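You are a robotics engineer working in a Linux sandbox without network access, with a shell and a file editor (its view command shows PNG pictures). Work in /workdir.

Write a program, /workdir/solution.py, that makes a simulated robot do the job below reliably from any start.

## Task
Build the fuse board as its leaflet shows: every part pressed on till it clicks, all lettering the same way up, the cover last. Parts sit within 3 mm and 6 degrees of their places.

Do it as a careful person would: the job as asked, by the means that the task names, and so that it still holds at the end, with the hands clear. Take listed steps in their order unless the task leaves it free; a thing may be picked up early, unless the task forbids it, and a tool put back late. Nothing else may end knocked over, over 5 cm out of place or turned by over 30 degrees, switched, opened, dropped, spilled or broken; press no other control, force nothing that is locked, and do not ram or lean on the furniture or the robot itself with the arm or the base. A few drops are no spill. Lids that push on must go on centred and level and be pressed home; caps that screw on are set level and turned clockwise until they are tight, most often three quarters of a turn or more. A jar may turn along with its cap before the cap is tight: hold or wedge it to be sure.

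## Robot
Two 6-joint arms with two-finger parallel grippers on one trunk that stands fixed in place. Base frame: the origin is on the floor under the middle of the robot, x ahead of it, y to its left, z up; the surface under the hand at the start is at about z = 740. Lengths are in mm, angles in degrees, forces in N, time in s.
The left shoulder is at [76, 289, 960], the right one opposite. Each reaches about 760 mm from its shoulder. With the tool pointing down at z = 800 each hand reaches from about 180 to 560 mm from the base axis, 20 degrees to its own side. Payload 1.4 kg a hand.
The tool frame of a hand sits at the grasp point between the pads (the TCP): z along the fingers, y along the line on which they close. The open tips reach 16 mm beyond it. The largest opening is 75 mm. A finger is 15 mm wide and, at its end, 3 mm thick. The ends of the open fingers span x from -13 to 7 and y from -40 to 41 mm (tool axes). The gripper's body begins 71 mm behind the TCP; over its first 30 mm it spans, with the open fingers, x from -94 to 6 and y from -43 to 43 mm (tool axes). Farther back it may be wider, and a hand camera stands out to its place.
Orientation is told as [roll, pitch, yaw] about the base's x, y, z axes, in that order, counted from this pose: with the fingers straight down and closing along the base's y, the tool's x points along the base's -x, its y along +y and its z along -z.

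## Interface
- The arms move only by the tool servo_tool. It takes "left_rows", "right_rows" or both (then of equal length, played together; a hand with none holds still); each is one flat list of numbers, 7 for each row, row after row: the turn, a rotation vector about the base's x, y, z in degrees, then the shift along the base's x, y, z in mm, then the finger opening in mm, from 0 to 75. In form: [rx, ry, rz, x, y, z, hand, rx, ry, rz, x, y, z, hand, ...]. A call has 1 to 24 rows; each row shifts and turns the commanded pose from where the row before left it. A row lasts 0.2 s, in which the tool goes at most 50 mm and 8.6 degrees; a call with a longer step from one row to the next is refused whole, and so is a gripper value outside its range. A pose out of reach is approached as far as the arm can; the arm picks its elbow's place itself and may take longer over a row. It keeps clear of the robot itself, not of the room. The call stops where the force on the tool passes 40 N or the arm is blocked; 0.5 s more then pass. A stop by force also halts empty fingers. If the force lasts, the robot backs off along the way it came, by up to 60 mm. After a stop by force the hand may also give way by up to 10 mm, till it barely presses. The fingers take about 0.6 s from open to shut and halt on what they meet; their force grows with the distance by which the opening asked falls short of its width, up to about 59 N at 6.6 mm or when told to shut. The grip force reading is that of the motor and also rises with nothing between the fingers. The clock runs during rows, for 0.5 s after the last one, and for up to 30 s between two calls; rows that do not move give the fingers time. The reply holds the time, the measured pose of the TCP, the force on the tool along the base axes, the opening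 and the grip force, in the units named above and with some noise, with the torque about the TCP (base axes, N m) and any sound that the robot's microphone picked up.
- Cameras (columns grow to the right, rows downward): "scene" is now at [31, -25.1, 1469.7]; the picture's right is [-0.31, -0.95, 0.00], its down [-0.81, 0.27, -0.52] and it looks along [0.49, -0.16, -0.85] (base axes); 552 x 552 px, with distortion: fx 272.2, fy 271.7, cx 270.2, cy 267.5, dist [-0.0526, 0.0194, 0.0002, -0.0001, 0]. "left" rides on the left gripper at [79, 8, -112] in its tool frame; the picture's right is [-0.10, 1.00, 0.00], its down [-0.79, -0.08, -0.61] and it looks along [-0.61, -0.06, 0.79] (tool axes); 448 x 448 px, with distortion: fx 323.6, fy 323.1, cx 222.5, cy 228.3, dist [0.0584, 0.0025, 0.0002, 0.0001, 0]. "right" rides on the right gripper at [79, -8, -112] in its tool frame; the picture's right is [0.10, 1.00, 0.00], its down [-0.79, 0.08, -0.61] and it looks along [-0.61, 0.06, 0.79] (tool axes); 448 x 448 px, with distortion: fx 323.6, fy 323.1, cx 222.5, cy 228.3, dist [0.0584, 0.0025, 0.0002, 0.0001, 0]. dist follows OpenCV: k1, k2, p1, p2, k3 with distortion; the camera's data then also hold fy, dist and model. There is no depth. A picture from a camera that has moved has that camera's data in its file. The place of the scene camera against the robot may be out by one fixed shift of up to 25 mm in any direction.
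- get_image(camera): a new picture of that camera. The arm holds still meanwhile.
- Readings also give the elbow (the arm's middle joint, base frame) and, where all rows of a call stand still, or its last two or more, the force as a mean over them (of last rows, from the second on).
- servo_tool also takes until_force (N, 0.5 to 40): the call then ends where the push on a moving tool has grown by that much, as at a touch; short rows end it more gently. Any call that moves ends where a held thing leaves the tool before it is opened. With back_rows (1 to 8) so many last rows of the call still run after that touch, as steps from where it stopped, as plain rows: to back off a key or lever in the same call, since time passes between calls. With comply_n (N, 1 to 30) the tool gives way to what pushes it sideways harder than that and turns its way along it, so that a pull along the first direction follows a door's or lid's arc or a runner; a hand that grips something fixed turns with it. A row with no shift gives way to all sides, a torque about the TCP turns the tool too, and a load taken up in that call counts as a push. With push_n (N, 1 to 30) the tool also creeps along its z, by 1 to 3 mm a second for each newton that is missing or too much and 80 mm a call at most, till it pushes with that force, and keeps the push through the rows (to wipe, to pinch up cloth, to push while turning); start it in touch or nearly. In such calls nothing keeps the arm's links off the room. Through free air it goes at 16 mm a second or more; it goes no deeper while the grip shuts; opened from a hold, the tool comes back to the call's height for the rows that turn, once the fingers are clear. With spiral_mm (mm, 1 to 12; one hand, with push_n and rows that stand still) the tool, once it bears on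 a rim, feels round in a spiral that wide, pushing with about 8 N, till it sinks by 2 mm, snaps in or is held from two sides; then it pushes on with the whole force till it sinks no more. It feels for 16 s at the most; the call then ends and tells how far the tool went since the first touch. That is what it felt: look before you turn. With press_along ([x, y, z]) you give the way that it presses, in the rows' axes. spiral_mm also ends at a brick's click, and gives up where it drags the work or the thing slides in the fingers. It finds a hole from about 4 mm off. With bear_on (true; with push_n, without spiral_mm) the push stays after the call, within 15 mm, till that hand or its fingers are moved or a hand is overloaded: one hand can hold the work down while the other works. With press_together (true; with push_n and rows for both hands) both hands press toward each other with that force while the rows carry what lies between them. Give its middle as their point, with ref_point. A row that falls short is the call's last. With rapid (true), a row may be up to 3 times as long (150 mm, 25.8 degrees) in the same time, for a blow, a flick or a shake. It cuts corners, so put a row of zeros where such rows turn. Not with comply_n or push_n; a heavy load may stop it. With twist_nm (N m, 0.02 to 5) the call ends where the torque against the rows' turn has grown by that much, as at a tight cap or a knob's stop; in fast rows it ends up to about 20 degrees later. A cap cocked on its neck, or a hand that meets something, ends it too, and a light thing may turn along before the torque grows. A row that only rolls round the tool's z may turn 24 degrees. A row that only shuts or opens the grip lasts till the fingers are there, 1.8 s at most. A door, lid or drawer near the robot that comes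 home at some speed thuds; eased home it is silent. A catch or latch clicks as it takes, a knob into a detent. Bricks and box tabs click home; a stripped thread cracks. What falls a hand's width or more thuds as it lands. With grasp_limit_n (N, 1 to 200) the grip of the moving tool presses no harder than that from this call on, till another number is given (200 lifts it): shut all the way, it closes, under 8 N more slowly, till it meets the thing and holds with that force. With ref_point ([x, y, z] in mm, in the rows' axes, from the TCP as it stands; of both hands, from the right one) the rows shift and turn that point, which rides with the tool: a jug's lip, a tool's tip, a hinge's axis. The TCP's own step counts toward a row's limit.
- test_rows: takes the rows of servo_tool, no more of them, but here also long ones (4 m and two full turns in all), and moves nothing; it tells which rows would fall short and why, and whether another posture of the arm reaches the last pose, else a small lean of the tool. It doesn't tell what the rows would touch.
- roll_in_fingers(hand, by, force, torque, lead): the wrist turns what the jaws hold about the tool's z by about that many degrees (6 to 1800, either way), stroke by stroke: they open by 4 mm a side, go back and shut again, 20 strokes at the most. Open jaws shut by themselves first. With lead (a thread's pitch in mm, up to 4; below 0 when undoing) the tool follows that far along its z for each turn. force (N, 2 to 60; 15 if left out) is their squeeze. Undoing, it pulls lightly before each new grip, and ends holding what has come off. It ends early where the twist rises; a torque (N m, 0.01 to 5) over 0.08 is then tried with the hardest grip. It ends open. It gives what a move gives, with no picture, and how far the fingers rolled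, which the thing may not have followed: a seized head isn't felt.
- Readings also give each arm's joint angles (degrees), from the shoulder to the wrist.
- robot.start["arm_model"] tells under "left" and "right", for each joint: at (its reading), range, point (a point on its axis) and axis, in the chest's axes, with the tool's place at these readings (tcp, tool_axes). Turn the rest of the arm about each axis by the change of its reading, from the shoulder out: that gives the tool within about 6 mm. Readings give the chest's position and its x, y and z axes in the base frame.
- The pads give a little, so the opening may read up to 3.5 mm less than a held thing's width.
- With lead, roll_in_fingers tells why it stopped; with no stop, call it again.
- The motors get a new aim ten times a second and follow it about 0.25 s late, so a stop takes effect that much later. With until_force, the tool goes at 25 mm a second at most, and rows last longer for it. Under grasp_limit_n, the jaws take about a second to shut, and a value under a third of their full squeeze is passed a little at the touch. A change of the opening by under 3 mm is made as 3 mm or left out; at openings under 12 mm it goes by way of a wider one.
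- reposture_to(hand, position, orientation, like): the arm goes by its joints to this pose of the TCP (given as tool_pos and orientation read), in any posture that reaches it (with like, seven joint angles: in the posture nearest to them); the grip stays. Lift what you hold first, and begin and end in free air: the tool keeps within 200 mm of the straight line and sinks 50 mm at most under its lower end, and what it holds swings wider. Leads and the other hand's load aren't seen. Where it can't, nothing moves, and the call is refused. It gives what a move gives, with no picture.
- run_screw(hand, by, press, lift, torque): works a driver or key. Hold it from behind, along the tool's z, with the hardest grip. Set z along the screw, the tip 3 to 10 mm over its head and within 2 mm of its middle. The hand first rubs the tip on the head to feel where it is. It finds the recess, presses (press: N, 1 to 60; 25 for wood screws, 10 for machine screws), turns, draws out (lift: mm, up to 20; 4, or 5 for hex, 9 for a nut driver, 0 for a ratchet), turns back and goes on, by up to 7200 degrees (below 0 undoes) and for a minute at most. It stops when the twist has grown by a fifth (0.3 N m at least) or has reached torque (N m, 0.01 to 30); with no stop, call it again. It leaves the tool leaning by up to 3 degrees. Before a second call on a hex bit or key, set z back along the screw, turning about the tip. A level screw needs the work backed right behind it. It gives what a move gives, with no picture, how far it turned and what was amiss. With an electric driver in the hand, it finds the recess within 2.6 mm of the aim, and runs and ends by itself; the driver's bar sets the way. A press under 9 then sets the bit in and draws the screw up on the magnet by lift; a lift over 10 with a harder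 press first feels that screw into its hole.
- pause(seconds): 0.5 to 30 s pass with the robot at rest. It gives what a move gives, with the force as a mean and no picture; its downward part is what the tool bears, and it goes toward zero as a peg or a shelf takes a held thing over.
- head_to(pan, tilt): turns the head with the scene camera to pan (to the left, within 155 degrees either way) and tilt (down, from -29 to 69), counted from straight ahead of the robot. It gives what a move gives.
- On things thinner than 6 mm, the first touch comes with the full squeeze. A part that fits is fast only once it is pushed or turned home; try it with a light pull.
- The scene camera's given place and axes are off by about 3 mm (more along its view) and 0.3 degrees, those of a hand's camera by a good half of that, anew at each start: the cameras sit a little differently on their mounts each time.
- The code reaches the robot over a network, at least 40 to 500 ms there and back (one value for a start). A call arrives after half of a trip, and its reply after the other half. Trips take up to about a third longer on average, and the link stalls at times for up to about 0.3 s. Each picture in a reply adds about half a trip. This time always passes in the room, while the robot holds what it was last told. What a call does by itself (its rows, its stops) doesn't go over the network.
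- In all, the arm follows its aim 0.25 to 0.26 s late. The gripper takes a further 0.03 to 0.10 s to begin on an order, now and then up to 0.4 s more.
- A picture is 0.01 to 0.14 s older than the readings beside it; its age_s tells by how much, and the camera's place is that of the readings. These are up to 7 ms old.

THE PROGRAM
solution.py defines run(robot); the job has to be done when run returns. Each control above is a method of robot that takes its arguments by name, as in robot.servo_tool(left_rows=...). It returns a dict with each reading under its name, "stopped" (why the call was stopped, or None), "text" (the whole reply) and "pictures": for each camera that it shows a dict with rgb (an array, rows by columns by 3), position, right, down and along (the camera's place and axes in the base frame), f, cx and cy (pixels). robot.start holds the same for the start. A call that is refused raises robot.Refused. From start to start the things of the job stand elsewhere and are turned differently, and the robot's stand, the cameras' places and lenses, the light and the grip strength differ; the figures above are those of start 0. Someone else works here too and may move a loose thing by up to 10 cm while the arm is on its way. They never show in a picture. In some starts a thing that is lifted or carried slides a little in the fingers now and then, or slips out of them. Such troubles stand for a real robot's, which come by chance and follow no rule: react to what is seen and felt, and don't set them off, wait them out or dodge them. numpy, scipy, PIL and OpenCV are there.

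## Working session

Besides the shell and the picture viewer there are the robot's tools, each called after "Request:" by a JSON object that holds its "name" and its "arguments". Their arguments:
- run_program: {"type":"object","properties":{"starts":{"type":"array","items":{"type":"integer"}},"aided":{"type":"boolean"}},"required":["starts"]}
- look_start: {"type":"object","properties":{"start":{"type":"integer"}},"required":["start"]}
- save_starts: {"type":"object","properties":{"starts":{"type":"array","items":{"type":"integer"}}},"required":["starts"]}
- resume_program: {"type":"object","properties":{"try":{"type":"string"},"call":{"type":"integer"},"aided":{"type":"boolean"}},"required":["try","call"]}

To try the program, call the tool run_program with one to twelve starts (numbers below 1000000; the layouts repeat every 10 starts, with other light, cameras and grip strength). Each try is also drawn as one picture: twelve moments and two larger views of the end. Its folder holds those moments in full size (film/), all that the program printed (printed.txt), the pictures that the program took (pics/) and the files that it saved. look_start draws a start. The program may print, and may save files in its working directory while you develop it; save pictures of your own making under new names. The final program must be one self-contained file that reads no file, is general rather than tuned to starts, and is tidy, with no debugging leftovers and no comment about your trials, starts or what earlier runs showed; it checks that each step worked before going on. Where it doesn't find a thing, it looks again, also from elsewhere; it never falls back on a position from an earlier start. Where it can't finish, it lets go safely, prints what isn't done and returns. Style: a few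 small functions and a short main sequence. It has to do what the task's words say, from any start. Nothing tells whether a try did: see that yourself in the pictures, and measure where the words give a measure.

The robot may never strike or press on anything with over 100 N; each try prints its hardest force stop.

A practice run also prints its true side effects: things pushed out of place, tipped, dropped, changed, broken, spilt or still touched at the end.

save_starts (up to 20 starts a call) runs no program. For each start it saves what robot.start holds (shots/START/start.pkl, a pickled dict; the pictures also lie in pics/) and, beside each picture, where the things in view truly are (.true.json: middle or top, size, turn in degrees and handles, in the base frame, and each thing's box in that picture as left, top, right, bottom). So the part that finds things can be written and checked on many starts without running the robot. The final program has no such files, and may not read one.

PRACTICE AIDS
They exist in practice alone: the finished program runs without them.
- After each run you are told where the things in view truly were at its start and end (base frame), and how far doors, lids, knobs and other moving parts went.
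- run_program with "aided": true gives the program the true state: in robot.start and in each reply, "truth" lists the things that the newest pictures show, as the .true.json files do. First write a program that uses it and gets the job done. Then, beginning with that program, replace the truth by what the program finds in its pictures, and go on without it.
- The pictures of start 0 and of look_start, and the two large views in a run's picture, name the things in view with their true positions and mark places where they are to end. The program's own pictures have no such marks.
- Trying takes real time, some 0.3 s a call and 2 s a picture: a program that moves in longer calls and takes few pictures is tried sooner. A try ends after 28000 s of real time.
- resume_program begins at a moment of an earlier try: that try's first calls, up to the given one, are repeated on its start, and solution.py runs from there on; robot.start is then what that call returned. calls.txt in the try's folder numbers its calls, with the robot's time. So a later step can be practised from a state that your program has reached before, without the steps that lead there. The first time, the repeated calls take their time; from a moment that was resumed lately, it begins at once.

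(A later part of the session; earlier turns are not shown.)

```bash
cd /workdir; cat src/a_geom.py src/b_model.py
```

```text
"""Builds the fuse board.

The head camera finds the things on the table. A planner chooses grasps and, where a part lies on its
side or too far off, places to put it down on the way. Each grasp and each fit is steered by matching
a model of the thing to the hand camera's picture. A part is hooked into its place and pressed till it clicks.
"""
import itertools
from collections import Counter, namedtuple

import cv2
import numpy as np
from numpy.linalg import inv, norm
from scipy.spatial.transform import Rotation

TABLE = 740.0
UP = np.array([0, 0, 1.0])


class Trouble(Exception):
    """A step did not work; look again and try anew."""


# ---------------------------------------------------------------- poses (4 x 4, mm and degrees)

def rot(*vector):
    return Rotation.from_rotvec(vector, degrees=True).as_matrix()


def rotvec(R):
    return Rotation.from_matrix(R).as_rotvec(degrees=True)


def pose(place=(0, 0, 0), R=np.eye(3)):
    T = np.eye(4)
    T[:3, :3], T[:3, 3] = R, place
    return T


def apply(T, points):
    return points @ np.swapaxes(T[..., :3, :3], -1, -2) + (T[:3, 3] if T.ndim == 2 else T[..., None, :3, 3])


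def unit(v):
    return v / np.maximum(norm(v, axis=-1, keepdims=True), 1e-9)


def raised(T, height):
    return pose((0, 0, height)) @ T


def backed(tool, way):
    return tool @ pose((0, 0, -way))


def nudged(T, change, about):
    """T shifted by change[:3] and turned by change[3:] about a point."""
    R = rot(*change[3:])
    return pose(about - R @ about + change[:3], R) @ T


def apart(A, B):
    return norm(B[:3, 3] - A[:3, 3]), norm(rotvec(B[:3, :3] @ A[:3, :3].T))


def between(A, B, share):
    turn = rotvec(B[:3, :3] @ A[:3, :3].T)
    return pose(A[:3, 3] + share * (B[:3, 3] - A[:3, 3]), rot(*share * turn) @ A[:3, :3])


# ---------------------------------------------------------------- the arms' kinematics

DOWN = np.diag([-1.0, 1, -1])
SHOULDER = {'left': np.array([60, 300, 960.0]), 'right': np.array([60, -300, 960.0])}
SENSE = {'left': np.array([-1, 1, 1, 1, -1, -1]), 'right': np.ones(6)}
ZERO = np.array([0, 0, 90, 90, 90, 0])
LOW, HIGH = np.array([-148, -88, 2, -88, 2, -118]), np.array([173, 118, 175, 88, 178, 118])
AXES = np.array([(0, 0, 1), (0, 1, 0), (0, 1, 0), (0, 1, 0), (-1, 0, 0), (0, 0, -1)])
LINKS = [(0, 0, 0), (20, 0, 0), (0, 0, 264), (245, 0, 60), (0, 0, -74), (0, 0, 0)]
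STAND_CORNER = (162, 440, 853)
HAND_BALLS = np.array([(85, 0, -120, 21), (-44, 0, -170, 45), (-44, 0, -87, 54), (-73, 47, -61, 27), (-73, -47, -61, 27),
                       (-13, 24, -37, 45), (-13, -24, -37, 45)], float)


def chain(side, q):
    """The frames of the six joints and of the tool."""
    frames = [pose(SHOULDER[side])]
    for link, axis, angle in zip(LINKS, AXES, (q - ZERO) * SENSE[side]):
        frames.append(frames[-1] @ pose(link, rot(*axis * angle)))
    return frames[1:] + [frames[-1] @ pose((-44, 0, -166.3), DOWN)]


def tool_at(side, q):
    return chain(side, q)[-1]


def joints_for(side, T):
    """Joint angles for tool poses; nan where they are out of reach."""
    R = T[..., :3, :3]
    x, y, z = np.moveaxis(T[..., :3, 3] - R @ (44, 0, 166.3) - SHOULDER[side], -1, 0)
    swing = np.arctan2(y, x)
    c, s, M = np.cos(swing)[..., None], np.sin(swing)[..., None], R @ DOWN
    out, across = c * M[..., 0, :] + s * M[..., 1, :], c * M[..., 1, :] - s * M[..., 0, :]
    pitch = np.arctan2(out[..., 2], M[..., 2, 2])
    r, z = np.hypot(x, y) - 20 + 74 * np.sin(pitch), z + 74 * np.cos(pitch)
    upper, fore = 264, np.hypot(245, 60)
    bend = (r * r + z * z - upper ** 2 - fore ** 2) / (2 * upper * fore)
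    bend = np.arccos(np.where(abs(bend) <= 1, bend, np.nan))
    shoulder = np.arctan2(r, z) - np.arctan2(fore * np.sin(bend), upper + fore * np.cos(bend))
    elbow = bend - np.arctan2(245, 60)
    angles = [swing, shoulder, elbow, pitch - shoulder - elbow,
              np.arcsin(np.clip(across[..., 2], -1, 1)), -np.arctan2(across[..., 0], across[..., 1])]
    return ZERO + SENSE[side] * np.degrees(np.stack(angles, -1))


def leeway(side, T):
    """Roughly the degrees left to a joint's limit, to the stretched elbow or to the robot's own stand."""
    q, balls = joints_for(side, T), apply(T, HAND_BALLS[:, :3])
    balls[..., 1] = abs(balls[..., 1])
    stand = np.minimum(norm(np.maximum(0, balls - STAND_CORNER), axis=-1), norm(balls[..., :2] - (60, 300), axis=-1) - 45)
    room = np.min([(q - LOW).min(-1), (HIGH - q).min(-1), (q[..., 2] - 22) / 2, (stand - HAND_BALLS[:, 3]).min(-1) / 4], 0)
    return np.where(np.isnan(room), -99, room)
from a_geom import *
# ---------------------------------------------------------------- models of the things and of the hand

# Log brightness, greenness and warmth, counted from the table's.
COLOURS = dict(table=(0, 0, 0), white=(.4, -.095, 0), back=(-.05, -.11, -.035), rail=(0, -.07, .06),
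               black=(-.9, -.1, -.01), grey=(-.25, -.1, -.03), yellow=(0, .22, .5), blue=(-.35, -.14, -.4),
               green=(-.3, .38, -.05), red=(-.45, -.45, .4), brass=(-.1, .1, .38))
NAMES, TINTS = list(COLOURS), np.array(list(COLOURS.values()))
CORNERS = np.array(list(itertools.product((0, 1), repeat=3)))


def box(x, y, z, colour, mirror=''):
    """Boxes from three ranges (a number n stands for -n to n), with their mirror images."""
    spans = np.array([(-s, s) if np.isscalar(s) else s for s in (x, y, z)], float)
    signs = itertools.product(*[(1, -1) if a in mirror else (1,) for a in 'xyz'])
    return [(np.sort(spans * np.array(s)[:, None]), colour) for s in signs]


def shifted(boxes, by):
    return [(spans + np.array(by)[:, None], colour) for spans, colour in boxes]


def spread(low, high, step):
    counts = np.maximum(1, np.round((high - low) / step)).astype(int)
    ticks = [a + (b - a) * (np.arange(n) + .5) / n for a, b, n in zip(low, high, counts)]
    return np.stack(np.meshgrid(*ticks), -1).reshape(-1, len(low))


def edge_points(low, high, step):
    """Points on a box's edges: each with the edge's direction and the way out of the box."""
    for along, corner in itertools.product(range(3), CORNERS):
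        if corner[along] == 0 and high[along] - low[along] >= 4 and (corner | (high - low > .3)).all():
            way, start = np.eye(3)[along], np.where(corner, high, low)
            for p in spread(start + way, start + way * (high[along] - low[along] - 1), step):
                yield p, way, (2 * corner - 1) * (1 - way)


class Shape:
    """A thing's form and colours, made of boxes."""

    def __init__(self, boxes, step):
        self.boxes = boxes
        self.low, self.high = np.array([b[0] for b in boxes]).transpose(2, 0, 1)
        self.colour = np.array([NAMES.index(b[1]) for b in boxes])
        self.bounds = np.array([self.low.min(0), self.high.max(0)])
        self.mid, self.size = self.bounds.mean(0), norm(np.ptp(self.bounds, axis=0))
        self.corners = np.where(CORNERS, self.high[:, None], self.low[:, None])
        edges = np.array([e for lo, hi in zip(self.low, self.high) for e in edge_points(lo, hi, step)])
        self.points, self.ways, _ = edges[~self.holds(edges[:, 0], -.3)].transpose(1, 0, 2)
        self.rim = np.array([e[0] for e in edge_points(*self.bounds, 20)] + list(np.where(CORNERS, *self.bounds)))

    def holds(self, points, grown=0.0):
        points = points[..., None, :]
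        return ((points > self.low - grown) & (points < self.high + grown)).all(-1).any(-1)

    def cast(self, T, rays, shrunk=0.0):
        """Distance, colour and normal where rays from the origin meet the shape at T."""
        eye, ways = inv(T)[:3, 3], rays @ T[:3, :3]
        rate = (1 / np.where(abs(ways) < 1e-9, 1e-9, ways)).T.astype(np.float32)[:, :, None]
        a, b = ((side - eye).T.astype(np.float32)[:, None] * rate for side in (self.low + shrunk, self.high - shrunk))
        near = np.minimum(a, b)
        far = near.max(0)
        far[(far > np.maximum(a, b).min(0)) | (far < 0)] = np.inf
        ray, first = np.arange(len(rays)), far.argmin(1)
        face = near[:, ray, first].argmax(0)
        return far[ray, first], self.colour[first], T[:3, :3].T[face] * -np.sign(rate[face, ray])

    def resting(self, rest, spots, yaws):
        """Poses with the face that `rest` turns down on the table and the middle over the spots."""
        T = np.tile(np.eye(4), (len(spots), 1, 1))
        T[:, :3, :3] = Rotation.from_rotvec(np.outer(yaws, (0, 0, 1)), degrees=True).as_matrix() @ rest
        T[:, :2, 3] = spots - T[:, :2, :3] @ self.mid
        T[:, 2, 3] = TABLE - (self.corners @ rest[2]).min()
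        return T

    def settled(self, T):
        """The resting pose nearest to T."""
        up = np.round(T[2, :3] / abs(T[2, :3]).max() * .51)
        rest = Rotation.align_vectors([(0, 0, 1), (1, 0, 0)], [up, np.roll(up, 1)])[0].as_matrix()
        return self.resting(rest, apply(T, self.mid)[None, :2], [rotvec(T[:3, :3] @ rest.T)[2]])[0]


def back_boxes():
    holder = box(31.4, (6.6, 9.4), (4, 9.6), 'back', 'y') + box((28.7, 31.4), 9.4, (4, 9.6), 'back', 'x')
    lines = [b for x in (-54, -18, 0, 18, 36, 54, 72) for b in shifted(box(.6, (4.4, 8.5), .05, 'grey', 'y'), (x, -54.1, 4.15))]
    return (box(109, 81, (0, 4), 'back') + box((104, 109), 81, (0, 12), 'back', 'x') + box(109, (76, 81), (0, 12), 'back', 'y')
            + box((102.5, 106), 77.2, (4, 17.3), 'back', 'x') + box(106, (74.4, 77.2), (4, 17.3), 'back', 'y')
            + box((91, 98), 19.4, (4, 23.6), 'back', 'x') + box(91, 12.7, (4, 4.3), 'rail')
            + box(91, (12.7, 17.6), (4, 10.5), 'rail', 'y') + box(89.8, (-62.6, -45.6), (4, 4.1), 'white') + lines
            + shifted(holder, (-45, 60, 0)) + shifted(holder, (45, 60, 0)))


def module_boxes(width, colour):
    x = width / 2
    return (box(x, 41, (5, 44), 'white') + box(x, (18, 41), (0, 5), 'white', 'y') + box(x, 22.5, (44, 66), 'white')
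            + box(x - 2.7, (-15.5, -3.6), (66, 69), colour) + box(x - 3, (-17.6, -12.7), (69, 76), colour)
            + box(x - 2, (14.2, 20.2), (66, 66.2), colour))


def bar_boxes(colour):
    screws = [b for x in (4.2, 12.7, 21.1) for b in box((x - 2.6, x + 2.6), 2.6, (28, 28.4), 'back', 'x')]
    return box(28, 6, (0, 20), colour) + box(25.9, 3.5, (20, 28), 'brass') + screws


def cover_boxes():
    return (box(109, (23.2, 81), (44.5, 47), 'white', 'y') + box((90.4, 109), 81, (44.5, 47), 'white', 'x')
            + box(109, (78.5, 81), (0, 47), 'white', 'y') + box((106.5, 109), 81, (0, 47), 'white', 'x')
            + box(29.2, (50.5, 55.6), (47, 63), 'grey', 'y') + box((99.6, 104.6), 21.3, (47, 63), 'grey', 'x'))


def leaflet_boxes():
    return [b for k in range(10) for b in box(210, (30 * k, 30 * k + 30), (0, 3), 'white')]


# A finger's sections from tip to root: z, x from, x to, thickness (tool axes).
FINGER = [(17, -6, 6, 3), (11, -10, 6, 4), (5, -14, 7, 5), (-8, -22, 7, 7), (-26, -36, 7, 13), (-46, -52, 7, 21),
          (-66, -66, 7, 30)]
BODY = np.vstack([np.stack(np.meshgrid(*ticks), -1).reshape(-1, 3) for ticks in (
    [(-94, -44, 6), (-45, 0, 45), (-71, -101)], [(-84, -4), (-36, 36), (-140, -190)], [(70, 88), (-18, 18), (-107,)])])


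def finger_points(opening):
    """The corners of the fingers' sections: finger, section, corner, xyz."""
    return np.array([[[(x, k * (opening / 2 + y), z) for x in (x0, x1) for y in (0, thick)]
                      for z, x0, x1, thick in FINGER] for k in (-1, 1)], float)


def hand_points(opening):
    return np.vstack([finger_points(opening).reshape(-1, 3), BODY])


class Grasp:
    """A tool pose in a thing's frame, with the fingertips at `centre`."""

    def __init__(self, shape, hold, angle, flip):
        centre, axis, self.width, self.cost = hold
        self.axis, self.angle = axis, angle
        R = {'x': rot(0, 0, 90), 'y': np.eye(3), 'z': rot(-90, 0, 0)}[axis] @ rot(0, angle, 0) @ rot(0, 0, flip) @ DOWN
        way, tips = R[:, 2], apply(pose(centre, R), np.array([(-6, 0, 6), (6, 0, 6)]))
        beyond = (tips - np.where(way > 0, shape.bounds[1] - 2, shape.bounds[0] + 2)) / np.where(abs(way) > .1, way, np.inf)
        self.T = backed(pose(centre, R), 11 + max(0, beyond.max()))
        self.opening = min(75, self.width + 14)
        self.points = apply(self.T, hand_points(self.opening))
        self.clear = not shape.holds(self.points, 1).any()


class Kind:
    """A sort of thing: its shape, its weight, the faces it may rest on and the ways to hold it."""

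    def __init__(self, name, boxes, step, weight=0, rests=((0, 0, 0),), holds=(), yaws=range(0, 360, 15)):
        self.name, self.shape, self.weight, self.yaws = name, Shape(boxes, step), weight, yaws
        self.rests = [rot(*r) for r in rests]
        every = [Grasp(self.shape, h, a, f) for h in holds for a in np.arange(-150, 151, 7.5) for f in (0, 180)]
        self.grasps = [g for g in every if g.clear]


def module(name, width, colour):
    holds = [((width / 9, 0, 57), 'y', 45, 0), ((5, 0, 60), 'y', 45, 1), ((0, 0, 54), 'x', width, .6), ((0, 33, 22), 'z', 44, 2), ((0, -33, 22), 'z', 44, 2),
             ((0, 28, 32), 'x', width, 1.5), ((0, -28, 32), 'x', width, 1.5)]
    return Kind(name, module_boxes(width, colour), 2, width / 18, [(0, 0, 0), (0, -90, 0), (0, 90, 0)], holds)


def bar(name, colour):
    holds = [((0, 0, 15), 'x', 56, 0), ((0, 0, 15), 'y', 12, 0), ((0, 0, 14.2), 'z', 28.4, 1)]
    return Kind(name, bar_boxes(colour), 1.5, .5, [(0, 0, 0), (90, 0, 0)], holds)


BACK = Kind('back', back_boxes(), 4, 2.5, holds=[((0, 0, 11.6), 'y', 35, 0)])
COVER = Kind('cover', cover_boxes(), 4, 1.5, holds=[((0, y, 56), 'y', 5, 0) for y in (-53, 53)], yaws=range(0, 180, 10))
LEAFLET = Kind('leaflet', leaflet_boxes(), 12, rests=[(61, 0, 0)], yaws=range(-130, -49, 10))
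NEUTRAL, EARTH = bar('blue neutral bar', 'blue'), bar('green earth bar', 'green')
MAIN, FAULT = module('main isolator', 35.6, 'red'), module('fault current breaker', 35.6, 'grey')
B25, B20, B16, B6 = (module(c + ' breaker', 17.6, c) for c in ('yellow', 'blue', 'black', 'green'))

BARS, BREAKERS = (NEUTRAL, EARTH), (B25, B20, B16, B6)
SMALL = (MAIN, FAULT, *BREAKERS, *BARS)

# The leaflet's steps: each part and its place in the back's frame (x along the rail, y toward the holders).
STEPS = [(NEUTRAL, (-45, 60, 4)), (EARTH, (45, 60, 4)), (MAIN, (-72, 0, 5.3)), (FAULT, (-36, 0, 5.3)),
         (B25, (-9, 0, 5.3)), (B20, (9, 0, 5.3)), (B16, (27, 0, 5.3)), (B16, (45, 0, 5.3)),
         (B6, (63, 0, 5.3)), (B6, (81, 0, 5.3)), (COVER, (0, 0, 12))]


class Thing:
    def __init__(self, kind, T):
        self.kind, self.shape, self.T = kind, kind.shape, T

    @property
    def middle(self):
        return apply(self.T, self.shape.mid)

    @property
    def spot(self):
        return self.middle[:2]
```

```bash
cd /workdir; cat src/d_plan.py src/e_arm.py
```

```text
from b_model import *
# ---------------------------------------------------------------- planning

CELL, MAP_START, MAP_SIZE = 4.0, np.array([-200.0, -1000.0]), (300, 500)
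OFF, BARE, CLUTTER = range(3)
SIDES = ('right', 'left')
LOOK_FROM = 75
MOVE_COST = 6
OUTWARD = np.array([0, 12, -20, 8, 0, 0])


def cells(points):
    index = np.clip((points[..., :2] - MAP_START) / CELL + .5, 0, np.array(MAP_SIZE) - 1).astype(int)
    return index[..., 0], index[..., 1]


def disc(radius):
    return cv2.getStructuringElement(cv2.MORPH_ELLIPSE, (2 * int(radius / CELL) + 1,) * 2)


class Ground:
    """How high the things on the table stand, and how much bare table there is around each spot."""

    def __init__(self, things=(), floor=np.full(MAP_SIZE, OFF)):
        tops = np.float32(floor == CLUTTER) * 70
        for corners in sorted((c for t in things for c in apply(t.T, t.shape.corners)), key=lambda c: c[:, 2].max()):
            outline = cv2.convexHull(np.int32(np.column_stack(cells(corners)[::-1])))
            cv2.fillConvexPoly(tops, outline, float(corners[:, 2].max() - TABLE + 6))
        self.room = cv2.distanceTransform(np.uint8((floor == BARE) & (tops == 0)), cv2.DIST_L2, 5) * CELL
        self.tops = {margin: cv2.dilate(tops, disc(margin)) + TABLE for margin in (0, 4, 16)}

    def clearance(self, points, margin):
        return (points[..., 2] - self.tops[margin][cells(points)]).min(-1)


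def lifted(side, T, height):
    """Tool poses on the way straight up from T, leaning outward as far as the reach calls for."""
    across = np.cross(unit((T[:3, 3] - SHOULDER[side]) * (1, 1, 0)), (0, 0, 1))
    shares = np.linspace(0, 1, int(height / 25) + 2)
    ways = np.array([[nudged(T, k * np.r_[0, 0, height, lean * across], T[:3, 3]) for k in shares] for lean in range(0, 60, 6)])
    return ways[np.minimum(leeway(side, ways).min(1), min(3, leeway(side, T) - 1)).argmax()]


def route(side, start, goal, points, ground):
    """Joint angles that lead up, across and down, with the given points of the tool clear of the ground."""
    floors = [apply(T, points)[:, 2].min() for T in (start, goal)]
    least = min(2, leeway(side, start) - 1, leeway(side, goal) - 1)
    for level, bow in itertools.product(np.arange(min(floors), TABLE + 300, 15), (0, 1)):
        up, down = (joints_for(side, lifted(side, T, max(0, level - floor))) for T, floor in zip((start, goal), floors))
        if np.isfinite(up).all() and np.isfinite(down).all():
            shares = np.linspace(0, 1, 3 * int(max(abs(down[-1] - up[-1]) / (4, 4, 4, 7, 7, 8))) + 4)[:, None]
            across = up[-1] + shares * (down[-1] - up[-1]) + bow * np.sin(np.pi * shares) * OUTWARD
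            tools = np.array([tool_at(side, q) for q in across])
            if ground.clearance(apply(tools, points), 16).min() > 12 and leeway(side, tools).min() > least:
                return np.vstack([up[1:], across[::3], down[::-1]])
    raise Trouble(f'the {side} arm finds no clear way')


def viewpoints(point, distance, ground):
    """Arms and tool poses from which a hand's camera sees a point, the handiest first."""
    turns = np.array(list(itertools.product(range(0, 360, 15), range(-40, 41, 10), range(-40, 41, 10))))
    tools = np.tile(pose(point), (len(turns), 1, 1))
    tools[:, :3, :3] = Rotation.from_euler('ZYX', turns, degrees=True).as_matrix() @ DOWN
    tools = tools @ pose((15, 0, -distance))
    steep = unit(apply(tools, np.array([(79, 0, -112)]))[:, 0] - point)[:, 2]
    clear = ground.clearance(apply(tools, hand_points(75)), 16) > 20
    free = np.array([leeway(side, tools) for side in SIDES])
    far = np.array([[norm(point - SHOULDER[side])] for side in SIDES])
    costs = np.where(clear & (free > 4), 15 * (1 - steep) + np.maximum(0, 1 - free / 35) ** 2 * 3 + far / 150, np.inf)
    order = np.argsort(costs, None)[:np.isfinite(costs).sum()]
    return [(SIDES[k // len(tools)], tools[k % len(tools)]) for k in order]


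def grasp_costs(kind, poses, ground):
    """How awkward each grasp is, by pose, arm and grasp; inf where it can't be done."""
    grasps = np.array([g.T for g in kind.grasps])
    points = np.array([g.points for g in kind.grasps])
    lean = np.degrees(np.arccos(np.clip(-poses[:, 2, :3] @ grasps[:, :3, 2].T, -1, 1)))
    costs = np.full((len(poses), 2, len(grasps)), np.inf)
    p, g = np.nonzero(lean < 61)
    tools = poses[p] @ grasps[g]
    for arm, side in enumerate(SIDES):
        free = np.minimum(leeway(side, tools), leeway(side, backed(tools, LOOK_FROM)) + 1)
        costs[p, arm, g] = np.where(free > 4, (lean[p, g] / 35) ** 2 + np.maximum(0, 1 - free / 20) ** 2 * 5, np.inf)
    p, g = np.nonzero(np.isfinite(costs).any(1))
    for part in np.array_split(np.arange(len(p)), len(p) // 4000 + 1):
        hand = apply(poses[p[part]], points[g[part]])
        hand[:, -len(BODY):, 2] -= 8
        way = (poses[p[part], :3, :3] @ grasps[g[part], :3, 2:3]).transpose(0, 2, 1)
        hand = np.concatenate([hand - k * way for k in (0, 35, LOOK_FROM)], 1)
        cost = np.select([ground.clearance(hand, margin) > 0 for margin in (16, 4, 0)], (0, 3, 9), np.inf)
        costs[p[part], :, g[part]] += cost[:, None]
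    return costs + [g.cost for g in kind.grasps]


def places(kind, ground, rests, count=1500):
    """Random free places to put a thing down, and a cost for how cramped each is."""
    rng = np.random.default_rng(0)
    poses = np.vstack([kind.shape.resting(rest, rng.uniform((220, -560), (560, 200), (20 * count, 2)),
                                          rng.uniform(0, 360, 20 * count)) for rest in rests])
    poses = rng.permutation(poses[ground.room[cells(poses[:, :3, :3] @ kind.shape.mid + poses[:, :3, 3])] > 20])
    room = ground.room[cells(apply(poses, kind.shape.rim))].min(1)
    return poses[room > 14][:count], np.maximum(0, (40 - room[room > 14][:count]) / 15) ** 2


def fit_cost(kind, grasp, seat):
    """How well a grasp suits pressing the part on: upright, clear of its neighbour, the camera over the board."""
    inward = grasp.T[:2, 0] @ seat[:2] < 0
    if abs(grasp.angle) > 23 or grasp.axis != 'y' and kind not in BARS or grasp.axis == 'z':
        return np.inf
    if kind in (FAULT, *BREAKERS):
        fingers = apply(grasp.T, finger_points(45))
        edges = np.linspace(fingers[:, :-1], fingers[:, 1:], 8)
        if edges[edges[..., 2] < 67, 0].min() < kind.shape.bounds[0, 0] + 3:
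            return np.inf
    return (grasp.angle / 12) ** 2 + (grasp.axis == 'x') + (not inward)


Move = namedtuple('Move', 'cost thing side grasp goal final')


def plan(thing, ground, goals, goal_costs):
    """The first move of the cheapest way to one of the goals, by way of places on the table if need be."""
    kind, poses, ends = thing.kind, goals, goal_costs
    start = grasp_costs(kind, thing.T[None], ground)[0]
    if (start + ends).min() > MOVE_COST + start.min() + ends.min():
        spots, cramped = places(kind, ground, kind.rests)
        cramped = cramped + norm(spots[:, :2, 3] - thing.spot, axis=1) / 400 + MOVE_COST
        poses, stops = np.vstack([goals, spots]), grasp_costs(kind, spots, ground)
        for _ in range(3):
            onward = (stops + ends.min(0)).min((1, 2)) + cramped
            ends = np.concatenate([goal_costs, stops + onward[:, None, None]])
    end, arm, grasp = np.unravel_index((start + ends).argmin(), ends.shape)
    return Move((start + ends).min(), thing, SIDES[arm], kind.grasps[grasp], poses[end], end < len(goals))


def plan_fit(thing, ground, board, seat):
    kind = thing.kind
    goals = np.array([board.T @ pose(seat, rot(0, 0, turn)) for turn in ((0, 180) if kind is COVER else (0,))])
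    return plan(thing, ground, goals, grasp_costs(kind, goals, Ground()) + [fit_cost(kind, g, np.array(seat)) for g in kind.grasps])


def plan_aside(thing, ground):
    """A move that takes a thing out of another's way."""
    goals, cramped = places(thing.kind, ground, thing.kind.rests[:1])
    costs = cramped + abs(norm(goals[:, :2, 3] - thing.spot, axis=1) - 150) / 30
    return plan(thing, ground, goals, grasp_costs(thing.kind, goals, ground) + costs[:, None, None])._replace(final=False)


def unhandy(poses):
    """How badly the back lies for the right arm, which does best with the rail across its reach."""
    out = poses[..., :2, 3] - SHOULDER['right'][:2]
    askew = np.degrees(np.arcsin(np.clip((unit(out) * poses[..., :2, 0]).sum(-1), -1, 1)))
    return ((norm(out, axis=-1) - 410) / 35) ** 2 + (askew / 11) ** 2


def plan_back(board, ground):
    """A move that brings the back to a handier place, or None if it lies well enough."""
    goals, cramped = places(BACK, ground, BACK.rests, 5000)
    turn = np.degrees(np.arccos(np.clip(goals[:, :2, 0] @ board.T[:2, 0], -1, 1)))
    costs = unhandy(goals) + cramped + norm(goals[:, :2, 3] - board.spot, axis=1) / 50 + turn / 90
    costs = grasp_costs(BACK, goals, ground) + grasp_costs(BACK, board.T[None], ground) + costs[:, None, None]
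    if not costs.size or costs.min() + 3 > unhandy(board.T):
        return None
    goal, arm, grasp = np.unravel_index(costs.argmin(), costs.shape)
    return Move(costs.min(), board, SIDES[arm], BACK.grasps[grasp], goals[goal], False)
from c_vision import *
from d_plan import *
# ---------------------------------------------------------------- moving an arm

PARK = {'left': pose((240, 450, 1000), rot(0, 0, 30) @ DOWN), 'right': pose((240, -450, 1000), rot(0, 0, -30) @ DOWN)}
STIFFNESS = np.radians([80e3, 83e3, 76e3, 10e3, 10e3, 10e3])
FRICTION, FRICTION_BY_REACH = np.array([.38, .25, 1.1, 1.03, 1.13, .84]), np.array([0, .0036, 0, 0, 0, 0])


class Arm:
    """An arm with soft joints. Each joint is aimed past its goal by the lag that its friction causes."""

    def __init__(self, robot, side):
        self.robot, self.side, self.opening, self.held = robot, side, 75.0, None
        self.bias, self.friction, self.moves = np.array([0, -.3, 0, -.1, 0, 0]), FRICTION, 0
        self.note(robot.start)
        self.reset()

    def note(self, reply):
        turn = Rotation.from_euler('xyz', reply[self.side + '_orientation'], degrees=True)
        self.T = pose(reply[self.side + '_tool_pos'], turn.as_matrix() @ DOWN)
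        self.q, self.width = joints_for(self.side, self.T), reply[self.side + '_width']
        self.reply = reply

    def reset(self):
        """Makes the commanded pose known by sending the arm to where it is."""
        self.aim = self.q
        self.note(self.robot.reposture_to(hand=self.side, position=list(self.reply[self.side + '_tool_pos']),
                                          orientation=list(self.reply[self.side + '_orientation'])))

    def send(self, aims):
        """Runs the command through the given joint angles, and returns what was heard and told."""
        rows, told, aims = [], '', np.clip(aims, LOW + .5, HIGH - .5)
        for A, B in itertools.pairwise(tool_at(self.side, q) for q in [self.aim, *aims]):
            count = int(max(np.divide(apart(A, B), (48, 8.3)))) + 1
            rows += [[*rotvec(B[:3, :3] @ A[:3, :3].T) / count, *(B - A)[:3, 3] / count, self.opening]] * count
        for first in range(0, len(rows), 24):
            self.note(self.robot.servo_tool(**{self.side + '_rows': np.ravel(rows[first:first + 24]).tolist()}))
            told += self.reply['text']
            if self.reply['stopped']:
                self.aim = self.q
                raise Trouble(f'the {self.side} arm stopped: {self.reply["stopped"]}')
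            if 'out of reach' in told:
                self.reset()
                raise Trouble(f'the {self.side} arm fell short')
        self.aim = aims[-1]
        return told

    def torque_shift(self, q, force, point):
        """How far to aim the joints past their angles to push with a force at a point."""
        frames = np.array(chain(self.side, q)[:6])
        axes = np.einsum('ijk,ik->ij', frames[:, :3, :3], AXES) * SENSE[self.side][:, None]
        return np.cross(axes, point - frames[:, :3, 3]) @ force / STIFFNESS

    def lag(self, q, way):
        """How far the joints trail their aims when they turn the given ways."""
        tool = tool_at(self.side, q)
        reach = norm((backed(tool, 100)[:3, 3] - SHOULDER[self.side])[:2])
        lag = self.bias + way * (self.friction + reach * FRICTION_BY_REACH)
        if self.held:
            thing, T = self.held
            lag += self.torque_shift(q, thing.kind.weight * UP, apply(tool @ T, thing.shape.mid))
        return lag

    def follow(self, path, free=True):
        """Moves the joints along a path; in free air the lags are learnt from where they end."""
        at, aim, aims, way, run = self.q, self.aim, [], np.zeros(6), np.zeros(6)
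        for q in path:
            moving = abs(q - at) > .06
            turning = moving & (np.sign(q - at) != way)
            way, run = np.where(moving, np.sign(q - at), way), run * ~turning + abs(q - at) * moving
            if not aims:
                aims.append(np.where(turning, at + self.lag(at, .8 * way), aim))
            at, aim = np.where(moving, q, at), np.where(moving, q + self.lag(q, way), aim)
            aims.append(aim)
        told = self.send(aims + [aim])
        if free:
            self.moves += 1
            miss = np.clip(at - self.q, -1, 1) * np.minimum(1, run) * max(.15, 1 / (self.moves + 2))
            self.bias, self.friction = self.bias + miss, self.friction + miss * way / 3
        return told

    def straight(self, T, step):
        count = int(max(np.divide(apart(self.T, T), (step, step / 3)))) + 1
        path = joints_for(self.side, np.array([between(self.T, T, k / count) for k in range(1, count + 1)]))
        if not ((LOW < path) & (path < HIGH)).all():
            raise Trouble(f'the {self.side} arm does not reach there')
        return path

    def line(self, T, step=10, free=True):
        return self.follow(self.straight(T, step), free)

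    def travel(self, T, ground):
        """Goes to a pose by the lowest way that clears the things on the table."""
        points = hand_points(self.opening)
        if self.held:
            points = np.vstack([points, apply(self.held[1], self.held[0].shape.rim)])
        self.follow(route(self.side, self.T, T, points, ground))

    def grip(self, opening):
        self.opening = opening
        return self.send([self.aim] * 2)

    def relax(self):
        """Stops pushing, and stays."""
        return self.send([self.q + self.lag(self.q, 0)])

    def look(self):
        return View(self.robot.get_image(camera=self.side)['pictures'][self.side], self.T, self.width)
```

```bash
cd /workdir; cat src/f_bench.py src/g_task.py
```

```text
from d_find import *
from e_arm import *
# ---------------------------------------------------------------- keeping track of the table

SPOTS = MAP_START + CELL * np.stack(np.indices(MAP_SIZE), -1)


class Bench:
    """The robot, and what it knows of the things on the table."""

    def __init__(self, robot):
        self.robot, self.arms = robot, {side: Arm(robot, side) for side in SIDES}
        self.back, self.steps, self.things = BACK, list(STEPS), []
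        self.floor, self.shift, self.sightings, self.pan = np.full(MAP_SIZE, OFF), np.zeros(3), [], -15

    @property
    def board(self):
        return next(t for t in self.things if t.kind is self.back)

    def missing(self):
        return Counter([LEAFLET, self.back, *(kind for kind, _ in self.steps)]) - Counter(t.kind for t in self.things)

    def add(self, kind):
        """Makes the part of the next step one with the board."""
        board = self.board
        self.back = Kind('board', board.shape.boxes + shifted(kind.shape.boxes, self.steps.pop(0)[1]), 3)
        self.things = [Thing(self.back, board.T) if t is board else t for t in self.things]

    def ground(self, *without):
        return Ground([t for t in self.things if t not in without], self.floor)

    def park(self, *sides):
        for arm in (self.arms[side] for side in sides):
            if apart(arm.T, PARK[arm.side])[0] > 40:
                arm.travel(PARK[arm.side], self.ground())

    def arm(self, side):
        """An arm to work with; the other one is taken out of its way."""
        self.park(*set(SIDES) - {side})
        return self.arms[side]

    def overview(self):
        self.park(*SIDES)
        self.robot.head_to(pan=self.pan, tilt=55)
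        view = View(self.robot.get_image(camera='scene')['pictures']['scene'])
        view.T[:3, 3] += self.shift
        return Paint(view)

    def track(self, paint):
        """Follows the known things in a picture from the head, and returns those that it does not show."""
        lost = []
        for thing in self.things:
            score, T = paint.slide(thing.shape, thing.T, 20, 30)
            if score > .4:
                thing.T = T
                paint.claim(thing.shape, T)
            else:
                lost.append(thing)
        return lost

    def chart(self, paint):
        """Maps the table's top, and the clutter on it that no known thing explains."""
        top = paint.top()
        odd = top * ~paint.table * ~paint.shaded * (1 - cv2.dilate(paint.taken, np.ones((7, 7))))
        kinds = top + cv2.morphologyEx(odd, cv2.MORPH_OPEN, np.ones((4, 4)))
        self.floor = paint.view.at(kinds, paint.view.project(pose((0, 0, TABLE)), np.pad(SPOTS, ((0, 0), (0, 0), (0, 1)))))

    def calibrate(self, paint, thing):
        """Shifts the head camera so that it sees things where the hands' cameras do."""
        eye = paint.view.T[:3, 3]
        eye -= self.shift
        score, T = paint.slide(thing.shape, thing.T, 40, 30)
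        if score > .5:
            ray = unit(apply(T, thing.shape.mid) - eye)
            self.sightings.append((np.eye(3) - np.outer(ray, ray), thing.middle - eye))
            self.shift = np.linalg.solve(sum(across for across, _ in self.sightings) + .2 * np.eye(3),
                                         sum(across @ way for across, way in self.sightings))
        eye += self.shift

    def inspect(self, spot, kinds, distance):
        """What a hand's camera makes out at a spot, from a second side if need be; None if nothing."""
        ground = self.ground()
        views = viewpoints(np.r_[spot, TABLE + 25], distance, ground)
        for side, tool in views[:1] + [v for v in views if apart(v[1], views[0][1])[1] > 60][:1]:
            arm = self.arm(side)
            arm.travel(tool, ground)
            score, T, kind = identify(arm.look(), kinds, spot, 35, [t for t in self.things if t.kind in SMALL])
            if score > .42:
                return Thing(kind, kind.shape.settled(T))

    def search(self, paint, lost):
        """Finds what is missing: the head's picture tells where to look, a hand's camera what lies there."""
        for kind in [kind for kind in self.missing() if kind not in SMALL]:
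            score, T = find(paint, kind)
            if score < .45:
                raise Trouble(f'the {kind.name} is not in view')
            self.things.append(Thing(kind, T))
            if kind is not LEAFLET:
                self.chart(paint)
                self.calibrate(paint, self.inspect(self.things[-1].spot, [kind], 170) or self.things[-1])
                self.things[-1].T = T = paint.slide(kind.shape, T, 30, 30)[1]
            paint.claim(kind.shape, T)
        self.chart(paint)
        for _ in range(sum(self.missing().values()) + 4):
            spots = blobs(paint) or [lost.pop().spot for _ in lost[:1]]
            if not self.missing() or not spots:
                break
            thing = self.inspect(spots[0], SMALL, 110)
            if thing:
                self.calibrate(paint, thing)
                self.things.append(thing)
                paint.claim(thing.shape, paint.slide(thing.shape, thing.T, 20, 30)[1])
            if not thing or norm(thing.spot - spots[0]) > 35:
                paint.claim(MARKER, pose((*spots[0], TABLE + 25)))

    def survey(self):
        """Brings the knowledge of the table up to date."""
        paint = self.overview()
        lost = self.track(paint)
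        self.things = [t for t in self.things if t not in lost]
        if self.missing():
            self.search(paint, [t for t in lost if t.kind in SMALL])
            paint = self.overview()
            self.track(paint)
        self.chart(paint)
from f_bench import *
# ---------------------------------------------------------------- picking up and putting down

HALF_TURN = pose(R=rot(0, 0, 180))


def plumbed(T, resting, way):
    """A seen pose, shifted so that a way toward it that is read off the picture is not thrown by the hand's tilt."""
    return pose(np.cross(np.cross(T[:3, :3] @ resting[2, :3], UP), way)) @ T


def locate(arm, view, thing, T):
    """The pose of a thing as the hand's camera shows it; the search widens if it is not close to the guess."""
    others, fits = [(arm.held[0].shape, arm.T @ arm.held[1])] if arm.held else [], []
    for doubt, span in ((4, 1.2), 10), ((10, 2.5), 40):
        fits.append(match(view, thing.shape, Guess(T, pose(arm.T[:3, 3]), np.repeat(doubt, 3)), span, others))
        if fits[-1][0] > .5:
            break
    score, T = ranked(fits)[0]
    if score < .25:
        raise Trouble(f'the {thing.kind.name} is not where it should be')
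    return T


def recognise(bench, arm, thing):
    """The pose of the thing before the hand; what is known of it is put right if it is not as expected."""
    others = [t for t in bench.things if t is not thing]
    score, T, kind = identify(arm.look(), SMALL if thing.kind in SMALL else [thing.kind], thing.spot, 25, others)
    if score > .4:
        if kind in (*BARS, COVER) and apart(T, thing.T)[1] > 90:
            T = T @ HALF_TURN
        if kind is thing.kind and max(np.divide(apart(T, thing.T), (30, 14))) < 1:
            return T
        others.append(Thing(kind, kind.shape.settled(T)))
    bench.things = others
    raise Trouble(f'the {thing.kind.name} is not as expected')


def gauge(arm, view, doubt=(4, 2, 4, .7, 4, .7), span=16, others=()):
    """Measures how the thing sits between the fingers."""
    thing, T = arm.held
    score, T = match(view, thing.shape, Guess(arm.T @ T, arm.T, doubt), span, others)
    if score > .25:
        arm.held = thing, inv(arm.T) @ T


def pick(bench, thing, side, grasp):
    arm = bench.arm(side)
    arm.opening = grasp.opening
    arm.travel(backed(thing.T @ grasp.T, LOOK_FROM), bench.ground())
    T = recognise(bench, arm, thing)
    T = plumbed(T, thing.T, (T @ grasp.T - arm.T)[:3, 3])
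    arm.line(backed(T @ grasp.T, 28))
    T = locate(arm, arm.look(), thing, T)
    T = plumbed(T, thing.T, (T @ grasp.T - arm.T)[:3, 3])
    arm.line(T @ grasp.T, 5, free=False)
    miss = inv(arm.T) @ T @ grasp.T
    arm.grip(0)
    if abs(arm.width - grasp.width + 1) > 3.5:
        raise Trouble(f'the grip on the {thing.kind.name} failed')
    bench.things.remove(thing)
    arm.held = thing, pose(miss[:3, 3] * (1, 0, 1), rot(0, rotvec(miss[:3, :3])[1], 0)) @ inv(grasp.T)
    arm.follow(joints_for(side, lifted(side, arm.T, 30)))
    gauge(arm, arm.look())
    return arm


def let_go(arm, opening):
    arm.relax()
    arm.grip(min(75, opening))
    arm.held = None
    arm.line(backed(arm.T, 35), free=False)


def put_down(bench, arm, goal):
    thing, held = arm.held
    tool = goal @ inv(held)
    arm.travel(raised(tool, 25), bench.ground())
    for depth in range(4, 45, 8):
        arm.line(raised(tool, -depth), 7, free=False)
        if arm.T[2, 3] > tool[2, 3] - depth + 5:
            break
    thing.T = thing.shape.settled(arm.T @ held)
    bench.things.append(thing)
    let_go(arm, arm.width + 14)
```

```bash
cd /workdir; cat src/h_fit.py src/i_main.py; cat dev/hooks.py dev/truth.py dev/nocover.py
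```

```text
from g_task import *
# ---------------------------------------------------------------- fitting a part

# Ways into a seat: shift along the board's x, y, z; lean about its x, y; push along its x, y, z. The part comes down
# leaning and beside its place, slides till its low edge meets the seat's wall, and straightens.
BAR_WAY = [(-2.5, 2.5, 13, 12, 3, 0, 0, 0), (-2.5, 2.5, 6, 12, 3, 0, 0, 0), (.6, -.3, 5, 12, 3, .6, -.6, -.5),
           (.5, -.4, 1.5, 3, 0, .4, -.4, -2), (0, 0, 1.5, 0, 0, 0, 0, -4)]
HOOK = [(0, .5, 3.5, 5, 1, -.7, 1, -.4), (0, .3, 1.5, 0, .5, -.7, .8, -2), (0, 0, 1.5, 0, 0, -.7, 0, -5)]
MAIN_WAY = [(3, -2.5, 24, 5, 0, 0, 0, 0), (3, -2.5, 10, 5, 1, 0, 0, 0), (0, -2.5, 4.5, 5, 1, 0, 0, 0), *HOOK]
MODULE_WAY = [(6, 0, 24, 0, 1.5, 0, 0, 0), (0, 0, 23, 0, 1.5, -.5, 0, 0), (0, -2.5, 10, 5, 1.5, -.5, 0, 0),
              (0, -2.5, 4.5, 5, 1, -.5, 0, 0), *HOOK]
COVER_WAY = [(0, 0, 25, 0, 0, 0, 0, 0), (0, 0, 0, 0, 0, 0, 0, -3)]
WAYS = {NEUTRAL: BAR_WAY, EARTH: BAR_WAY, MAIN: MAIN_WAY, COVER: COVER_WAY}


class Fit:
    """The way of a held part into its seat on the board."""

    def __init__(self, bench, arm, goal):
        self.arm, self.board, self.kind = arm, bench.board, arm.held[0].kind
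        self.seat, self.T = inv(self.board.T) @ goal, self.board.T
        self.way = np.array(WAYS.get(self.kind, MODULE_WAY), float)

    def tool(self, x, y, z, *lean):
        """The tool's pose with the part shifted from its seat, and leaning."""
        shift = self.T[:3, :2] @ (x, y) + z * UP
        return pose(shift) @ self.T @ pose(self.seat[:3, 3], rot(*lean, 0) @ self.seat[:3, :3]) @ inv(self.arm.held[1])

    def look(self):
        """Finds board and part anew; returns the part's shift and turn from its seat in the board's axes."""
        view = self.arm.look()
        T = locate(self.arm, view, self.board, self.T)
        gauge(self.arm, view, (1.5, .7, 1.5, .7, 1.5, .7), 8, [(self.board.shape, T)])
        part = inv(T) @ self.arm.T @ self.arm.held[1]
        off = np.r_[(part - self.seat)[:3, 3], rotvec(part[:3, :3] @ self.seat[:3, :3].T)]
        self.T = plumbed(T, np.eye(4), -T[:3, :3] @ off[:3])
        return off

    def pushing(self, q, force):
        return q + self.arm.torque_shift(q, self.board.T[:3, :3] @ force, (self.T @ self.seat)[:3, 3])

    def slide(self, way):
        steps = [step for a, b in itertools.pairwise(way) for step in np.linspace(a, b, 5)[1:]]
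        return self.arm.follow([self.pushing(joints_for(self.arm.side, self.tool(*s[:5])), s[5:]) for s in steps], False)

    def press(self):
        """Pushes harder and harder; tells whether the part clicked."""
        q = self.arm.q
        return any('snap' in self.arm.follow([self.pushing(q, (*self.way[-1, 5:7], -force))], False) for force in range(9, 36, 3))


def insert(bench, arm, goal):
    fit, ground = Fit(bench, arm, goal), bench.ground()
    start = fit.way[0, :5]
    above = start + (0, 0, max(10, 8 - ground.clearance(apply(goal, arm.held[0].shape.rim), 16) - start[2]), 0, 0)
    arm.travel(fit.tool(*above), ground)
    fit.look()
    arm.line(fit.tool(*above))
    for attempt in range(4):
        arm.line(fit.tool(*start))
        fit.look()
        told = fit.slide(fit.way)
        if 'snap' in told or fit.look()[2] < 3.5 and fit.press():
            break
        arm.relax()
        arm.line(raised(arm.T, start[2] - 5), 5, False)
    else:
        raise Trouble(f'the {fit.kind.name} does not click')
    bench.add(fit.kind)
    let_go(arm, arm.width + (7 if fit.kind in BARS else 12))
from h_fit import *
# ---------------------------------------------------------------- the job


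def next_move(bench, kind, seat):
    """The best move toward fitting a part of this kind; if none can be taken, one that makes room."""
    parts = [t for t in bench.things if t.kind is kind]
    moves = [plan_fit(t, bench.ground(t), bench.board, seat) for t in parts]
    if not any(np.isfinite(m.cost) for m in moves):
        beside = [t for t in bench.things if t.kind in SMALL and any(0 < norm(t.spot - p.spot) < 150 for p in parts)]
        moves = [plan_aside(t, bench.ground(t)) for t in beside
                 if any(np.isfinite(plan_fit(p, bench.ground(p, t), bench.board, seat).cost) for p in parts)]
    moves = [m for m in moves if np.isfinite(m.cost)]
    if not moves:
        raise Trouble(f'no way is found to take the {kind.name}')
    return min(moves, key=lambda m: m.cost)


def work(bench):
    """Looks at the table and makes one move."""
    bench.survey()
    kind, seat = bench.steps[0]
    if bench.missing()[kind] or bench.missing()[bench.back]:
        raise Trouble('not found: ' + ', '.join(k.name for k in bench.missing()))
    move = bench.back is BACK and plan_back(bench.board, bench.ground(bench.board)) or next_move(bench, kind, seat)
    arm = pick(bench, move.thing, move.side, move.grasp)
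    (insert if move.final else put_down)(bench, arm, move.goal)


def recover(bench):
    """Puts what is still held back where it came from, and frees the hands."""
    for arm in bench.arms.values():
        if arm.held and arm.width > 2:
            put_down(bench, arm, arm.held[0].T)
        elif arm.opening == 0:
            let_go(arm, arm.width + 14)


def run(robot):
    bench, troubles = Bench(robot), 0
    while bench.steps and troubles < 4:
        try:
            recover(bench)
            work(bench)
        except Trouble as trouble:
            print(trouble)
            troubles += 1
import pickle,time,traceback
LOG=open('log.txt','w');REC=[];STATE=dict(calls=0,truth=[],t=0,pic=0,nth=-1)
def log(*a): print('%3d %4.0f'%(STATE['calls'],STATE['t']),*a,file=LOG,flush=True)
class Spy:
    def __init__(s,robot): s.r=robot;s.start=robot.start;s.Refused=robot.Refused
    def __getattr__(s,name):
        f=getattr(s.r,name)
        def call(**k):
            r=f(**k);STATE['calls']+=1;STATE['t']=r.get('time',STATE['t'])
            if name=='get_image': STATE['truth']=r.get('truth',[]);STATE['nth']+=1;STATE['pic']=(STATE['calls'],k['camera'],STATE['nth'])
            heard=[l[:300] for l in r['text'].split('\n') if l.strip() and not l.startswith(('time:','left_','right_','chest','head pan','truth','left joints allow','right joints allow'))] if name!='get_image' else []
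            if heard or r.get('stopped'): log('   !!',name,heard,r.get('stopped'))
            return r
        return call
def kname(shape):
    for k in (BACK,COVER,LEAFLET,*SMALL):
        if k.shape is shape: return k.name
    return 'board%d'%len(shape.boxes)
def truth_near(p,r=45):
    return ['%s %s y%d t%d z%s'%(o['name'][:11],o['centre'][:2],o['yaw'],o['tilt'],o['foot_top_z'][0]) for o in STATE['truth'] if norm(np.array(o['centre'][:2])-p[:2])<r]
def truth_board():
    B=[o for o in STATE['truth'] if o['name']=='fuse board back']
    if not B: return ''
    B=B[0];R=rot(0,0,B['yaw']);out=['back %s y%d t%d'%(B['centre'][:2],B['yaw'],B['tilt'])]
    for o in STATE['truth']:
        d=(np.array(o['centre'])-B['centre'])@R
        if o is not B and abs(d[0])<115 and abs(d[1])<85: out.append('%s(%.1f,%.1f,%.0f y%d t%d)'%(o['name'][:5],d[0],d[1],o['foot_top_z'][0]-740,(o['yaw']-B['yaw']+180)%360-180,o['tilt']))
    return ' '.join(out)
def wrap(owner,name,before=None,after=None):
    f=owner[name] if isinstance(owner,dict) else getattr(owner,name)
    def g(*a,**k):
        if before: before(*a,**k)
        r=f(*a,**k)
        if after: after(r,*a,**k)
        return r
    if isinstance(owner,dict): owner[name]=g
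    else: setattr(owner,name,g)
G=globals()
def a_look(r,arm): r.tool,r.width,r.pic=arm.T,arm.width,STATE['pic']
wrap(Arm,'look',after=a_look)
QUIET=[0]
def a_match(r,view,shape,guess,span,others=()):
    if QUIET[0]: return
    d=inv(guess.frame)@r[1]@inv(guess.T)@guess.frame
    log('    match',kname(shape),'%.2f'%r[0],six(d),'pic',view.pic[0])
    REC.append(dict(pic=view.pic,nth=view.pic[2],tool=view.tool,width=view.width,shape=kname(shape),guess=guess.T,frame=guess.frame,doubt=guess.certainty**-.5,span=span,T=r[1],score=r[0],others=[(kname(s),T) for s,T in others],truth=STATE['truth']))
wrap(G,'match',after=a_match)
def b_id(*a,**k): QUIET[0]=1
def a_id(r,view,kinds,spot,span,known=()):
    QUIET[0]=0
    if r[2] is None: return log('    identify nothing',spot,truth_near(spot))
    t=Thing(r[2],r[1]);log('    identify',r[2].name,'%.2f'%r[0],t.middle,'off',t.spot-spot,'yaw %d up %.2f'%(yaw_of(r[1]),r[1][2,2]),truth_near(t.spot,30),'pic',view.pic[0])
    REC.append(dict(pic=view.pic,nth=view.pic[2],tool=view.tool,width=view.width,shape=kname(r[2].shape),T=r[1],score=r[0],others=[],truth=STATE['truth']))
wrap(G,'identify',b_id,a_id)
def a_track(r,bench,paint):
    log('  track lost',[t.kind.name for t in r],'shift',bench.shift,truth_board())
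wrap(Bench,'track',after=a_track)
wrap(G,'pick',lambda b,t,s,g:log('PICK',t.kind.name,t.spot,s,g.axis,g.angle,'lean %.0f'%np.degrees(np.arccos(-(t.T@g.T)[2,2]))),lambda r,b,t,s,g:log('  held w %.1f'%r.width,six(r.held[1]@g.T)))
wrap(G,'put_down',lambda b,a,g:log('PUT',g[:3,3],'yaw %d'%yaw_of(g)))
wrap(G,'let_go',lambda a,o:log('  let_go',a.T[:3,3],a.reply[a.side+'_ft_force']))
wrap(G,'insert',lambda b,a,g:snap(b,(a.side,g)) or log('INSERT',a.held[0].kind.name,'q',joints_for(a.side,g@inv(a.held[1]))),lambda r,*a:log('  ->',r))
wrap(Fit,'look',after=lambda r,f,*a:log('   off',r,truth_board().split(' ',1)[-1][:22],truth_board()[-30:]))
def a_follow(r,arm,path,free=True):
    if VERBOSE: log('      follow %d'%len(path),int(free),arm.side[0],arm.held[0].kind.name[:5] if arm.held else '-','err',(arm.T-tool_at(arm.side,path[-1]))[:3,3],np.array2string(arm.q-path[-1],precision=2),'F',arm.reply[arm.side+'_ft_force'])
    if free: FOL.append((arm.side,arm.held[0].kind.name if arm.held else '',arm.q,path[-1],arm.bias,arm.friction))
FOL=[]
wrap(Arm,'follow',after=a_follow)
VERBOSE=1
import glob,os
def names():
    N={k:v for k,v in G.items() if isinstance(v,(Kind,type)) and k[0]!='_' and (not isinstance(v,type) or v.__module__==Kind.__module__)}
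    N.update({k+'.shape':v.shape for k,v in list(N.items()) if isinstance(v,Kind)});N['Bench']=_Bench
    return N
def snap(bench,stage):
    ids={id(v):k for k,v in names().items()};ids[id(bench.robot)]='robot'
    class P(pickle.Pickler):
        def persistent_id(s,o): return ids.get(id(o))
    os.makedirs('snaps',exist_ok=True)
    with open('snaps/%d_%.1f.pkl'%(STATE['calls'],STATE['t']),'wb') as f: P(f).dump((bench,stage,STATE['calls']))
def unsnap(robot):
    run,call=open('/workdir/dev/resume.txt').read().split();f=glob.glob(f'/workdir/runs/{run}*/snaps/{call}_*.pkl')[0];N=names();N['robot']=robot
    class U(pickle.Unpickler):
        def persistent_load(s,k): return N[k]
    bench,stage,STATE['calls']=U(open(f,'rb')).load();STATE['t']=robot.start['time'];log('resumed',f,bench.arms['right'].T[:3,3]-robot.start['right_tool_pos'])
    if stage:
        real=G['recover']
        def first(b): G['recover']=real;G['insert'](b,b.arms[stage[0]],stage[1])
        G['recover']=first
    return bench
_Bench=Bench
def Bench(robot): return unsnap(robot) if robot.start['time']>0 else _Bench(robot)
wrap(G,'work',lambda b:snap(b,None))
def print(*a,_p=print,**k):
    if 'file' not in k: _p('%3d %4.0f TROUBLE'%(STATE['calls'],STATE['t']),*a,file=LOG,flush=True)
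    _p(*a,**k)
_run=run
def run(robot):
    t0=time.process_time()
    try: _run(Spy(robot))
    except SystemExit: pass
    except Exception:
        log(traceback.format_exc());print(traceback.format_exc()[-400:])
    finally:
        pickle.dump(REC,open('rec.pkl','wb'));pickle.dump(FOL,open('fol.pkl','wb'));print('calls',STATE['calls'],'t',STATE['t'],'cpu %.0f'%(time.process_time()-t0))
from b_model import *
KIND={'fuse board back':BACK,'fuse board cover':COVER,'blue neutral bar':NEUTRAL,'green earth bar':EARTH,'main isolator':MAIN,'fault current breaker':FAULT,'yellow lever breaker':B25,'blue lever breaker':B20,'black lever breaker':B16,'green lever breaker':B6,'fuse board leaflet':LEAFLET}
np.set_printoptions(precision=1,suppress=True,linewidth=170)
def true_pose(k,o):
    rest=np.eye(3);yaw=o['yaw']
    if o['tilt']>60:
        if k in(NEUTRAL,EARTH):rest=rot(90,0,0)
        else:rest=rot(0,-90,0);yaw+=180
    return k.shape.resting(rest,np.array([o['centre'][:2]]),[yaw])[0]
def true_things(truth):
    return [Thing(KIND[o['name']],true_pose(KIND[o['name']],o)) for o in truth if o['name'] in KIND]
def yaw_of(T): return np.degrees(np.arctan2(T[1,0],T[0,0]))
def six(T): return np.r_[T[:3,3],rotvec(T[:3,:3])]
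_work=work
def work(bench):
    if len(bench.steps)<=STOP_AT: bench.steps.clear();bench.overview();log(truth_board());return
    _work(bench)
STOP_AT=1
```

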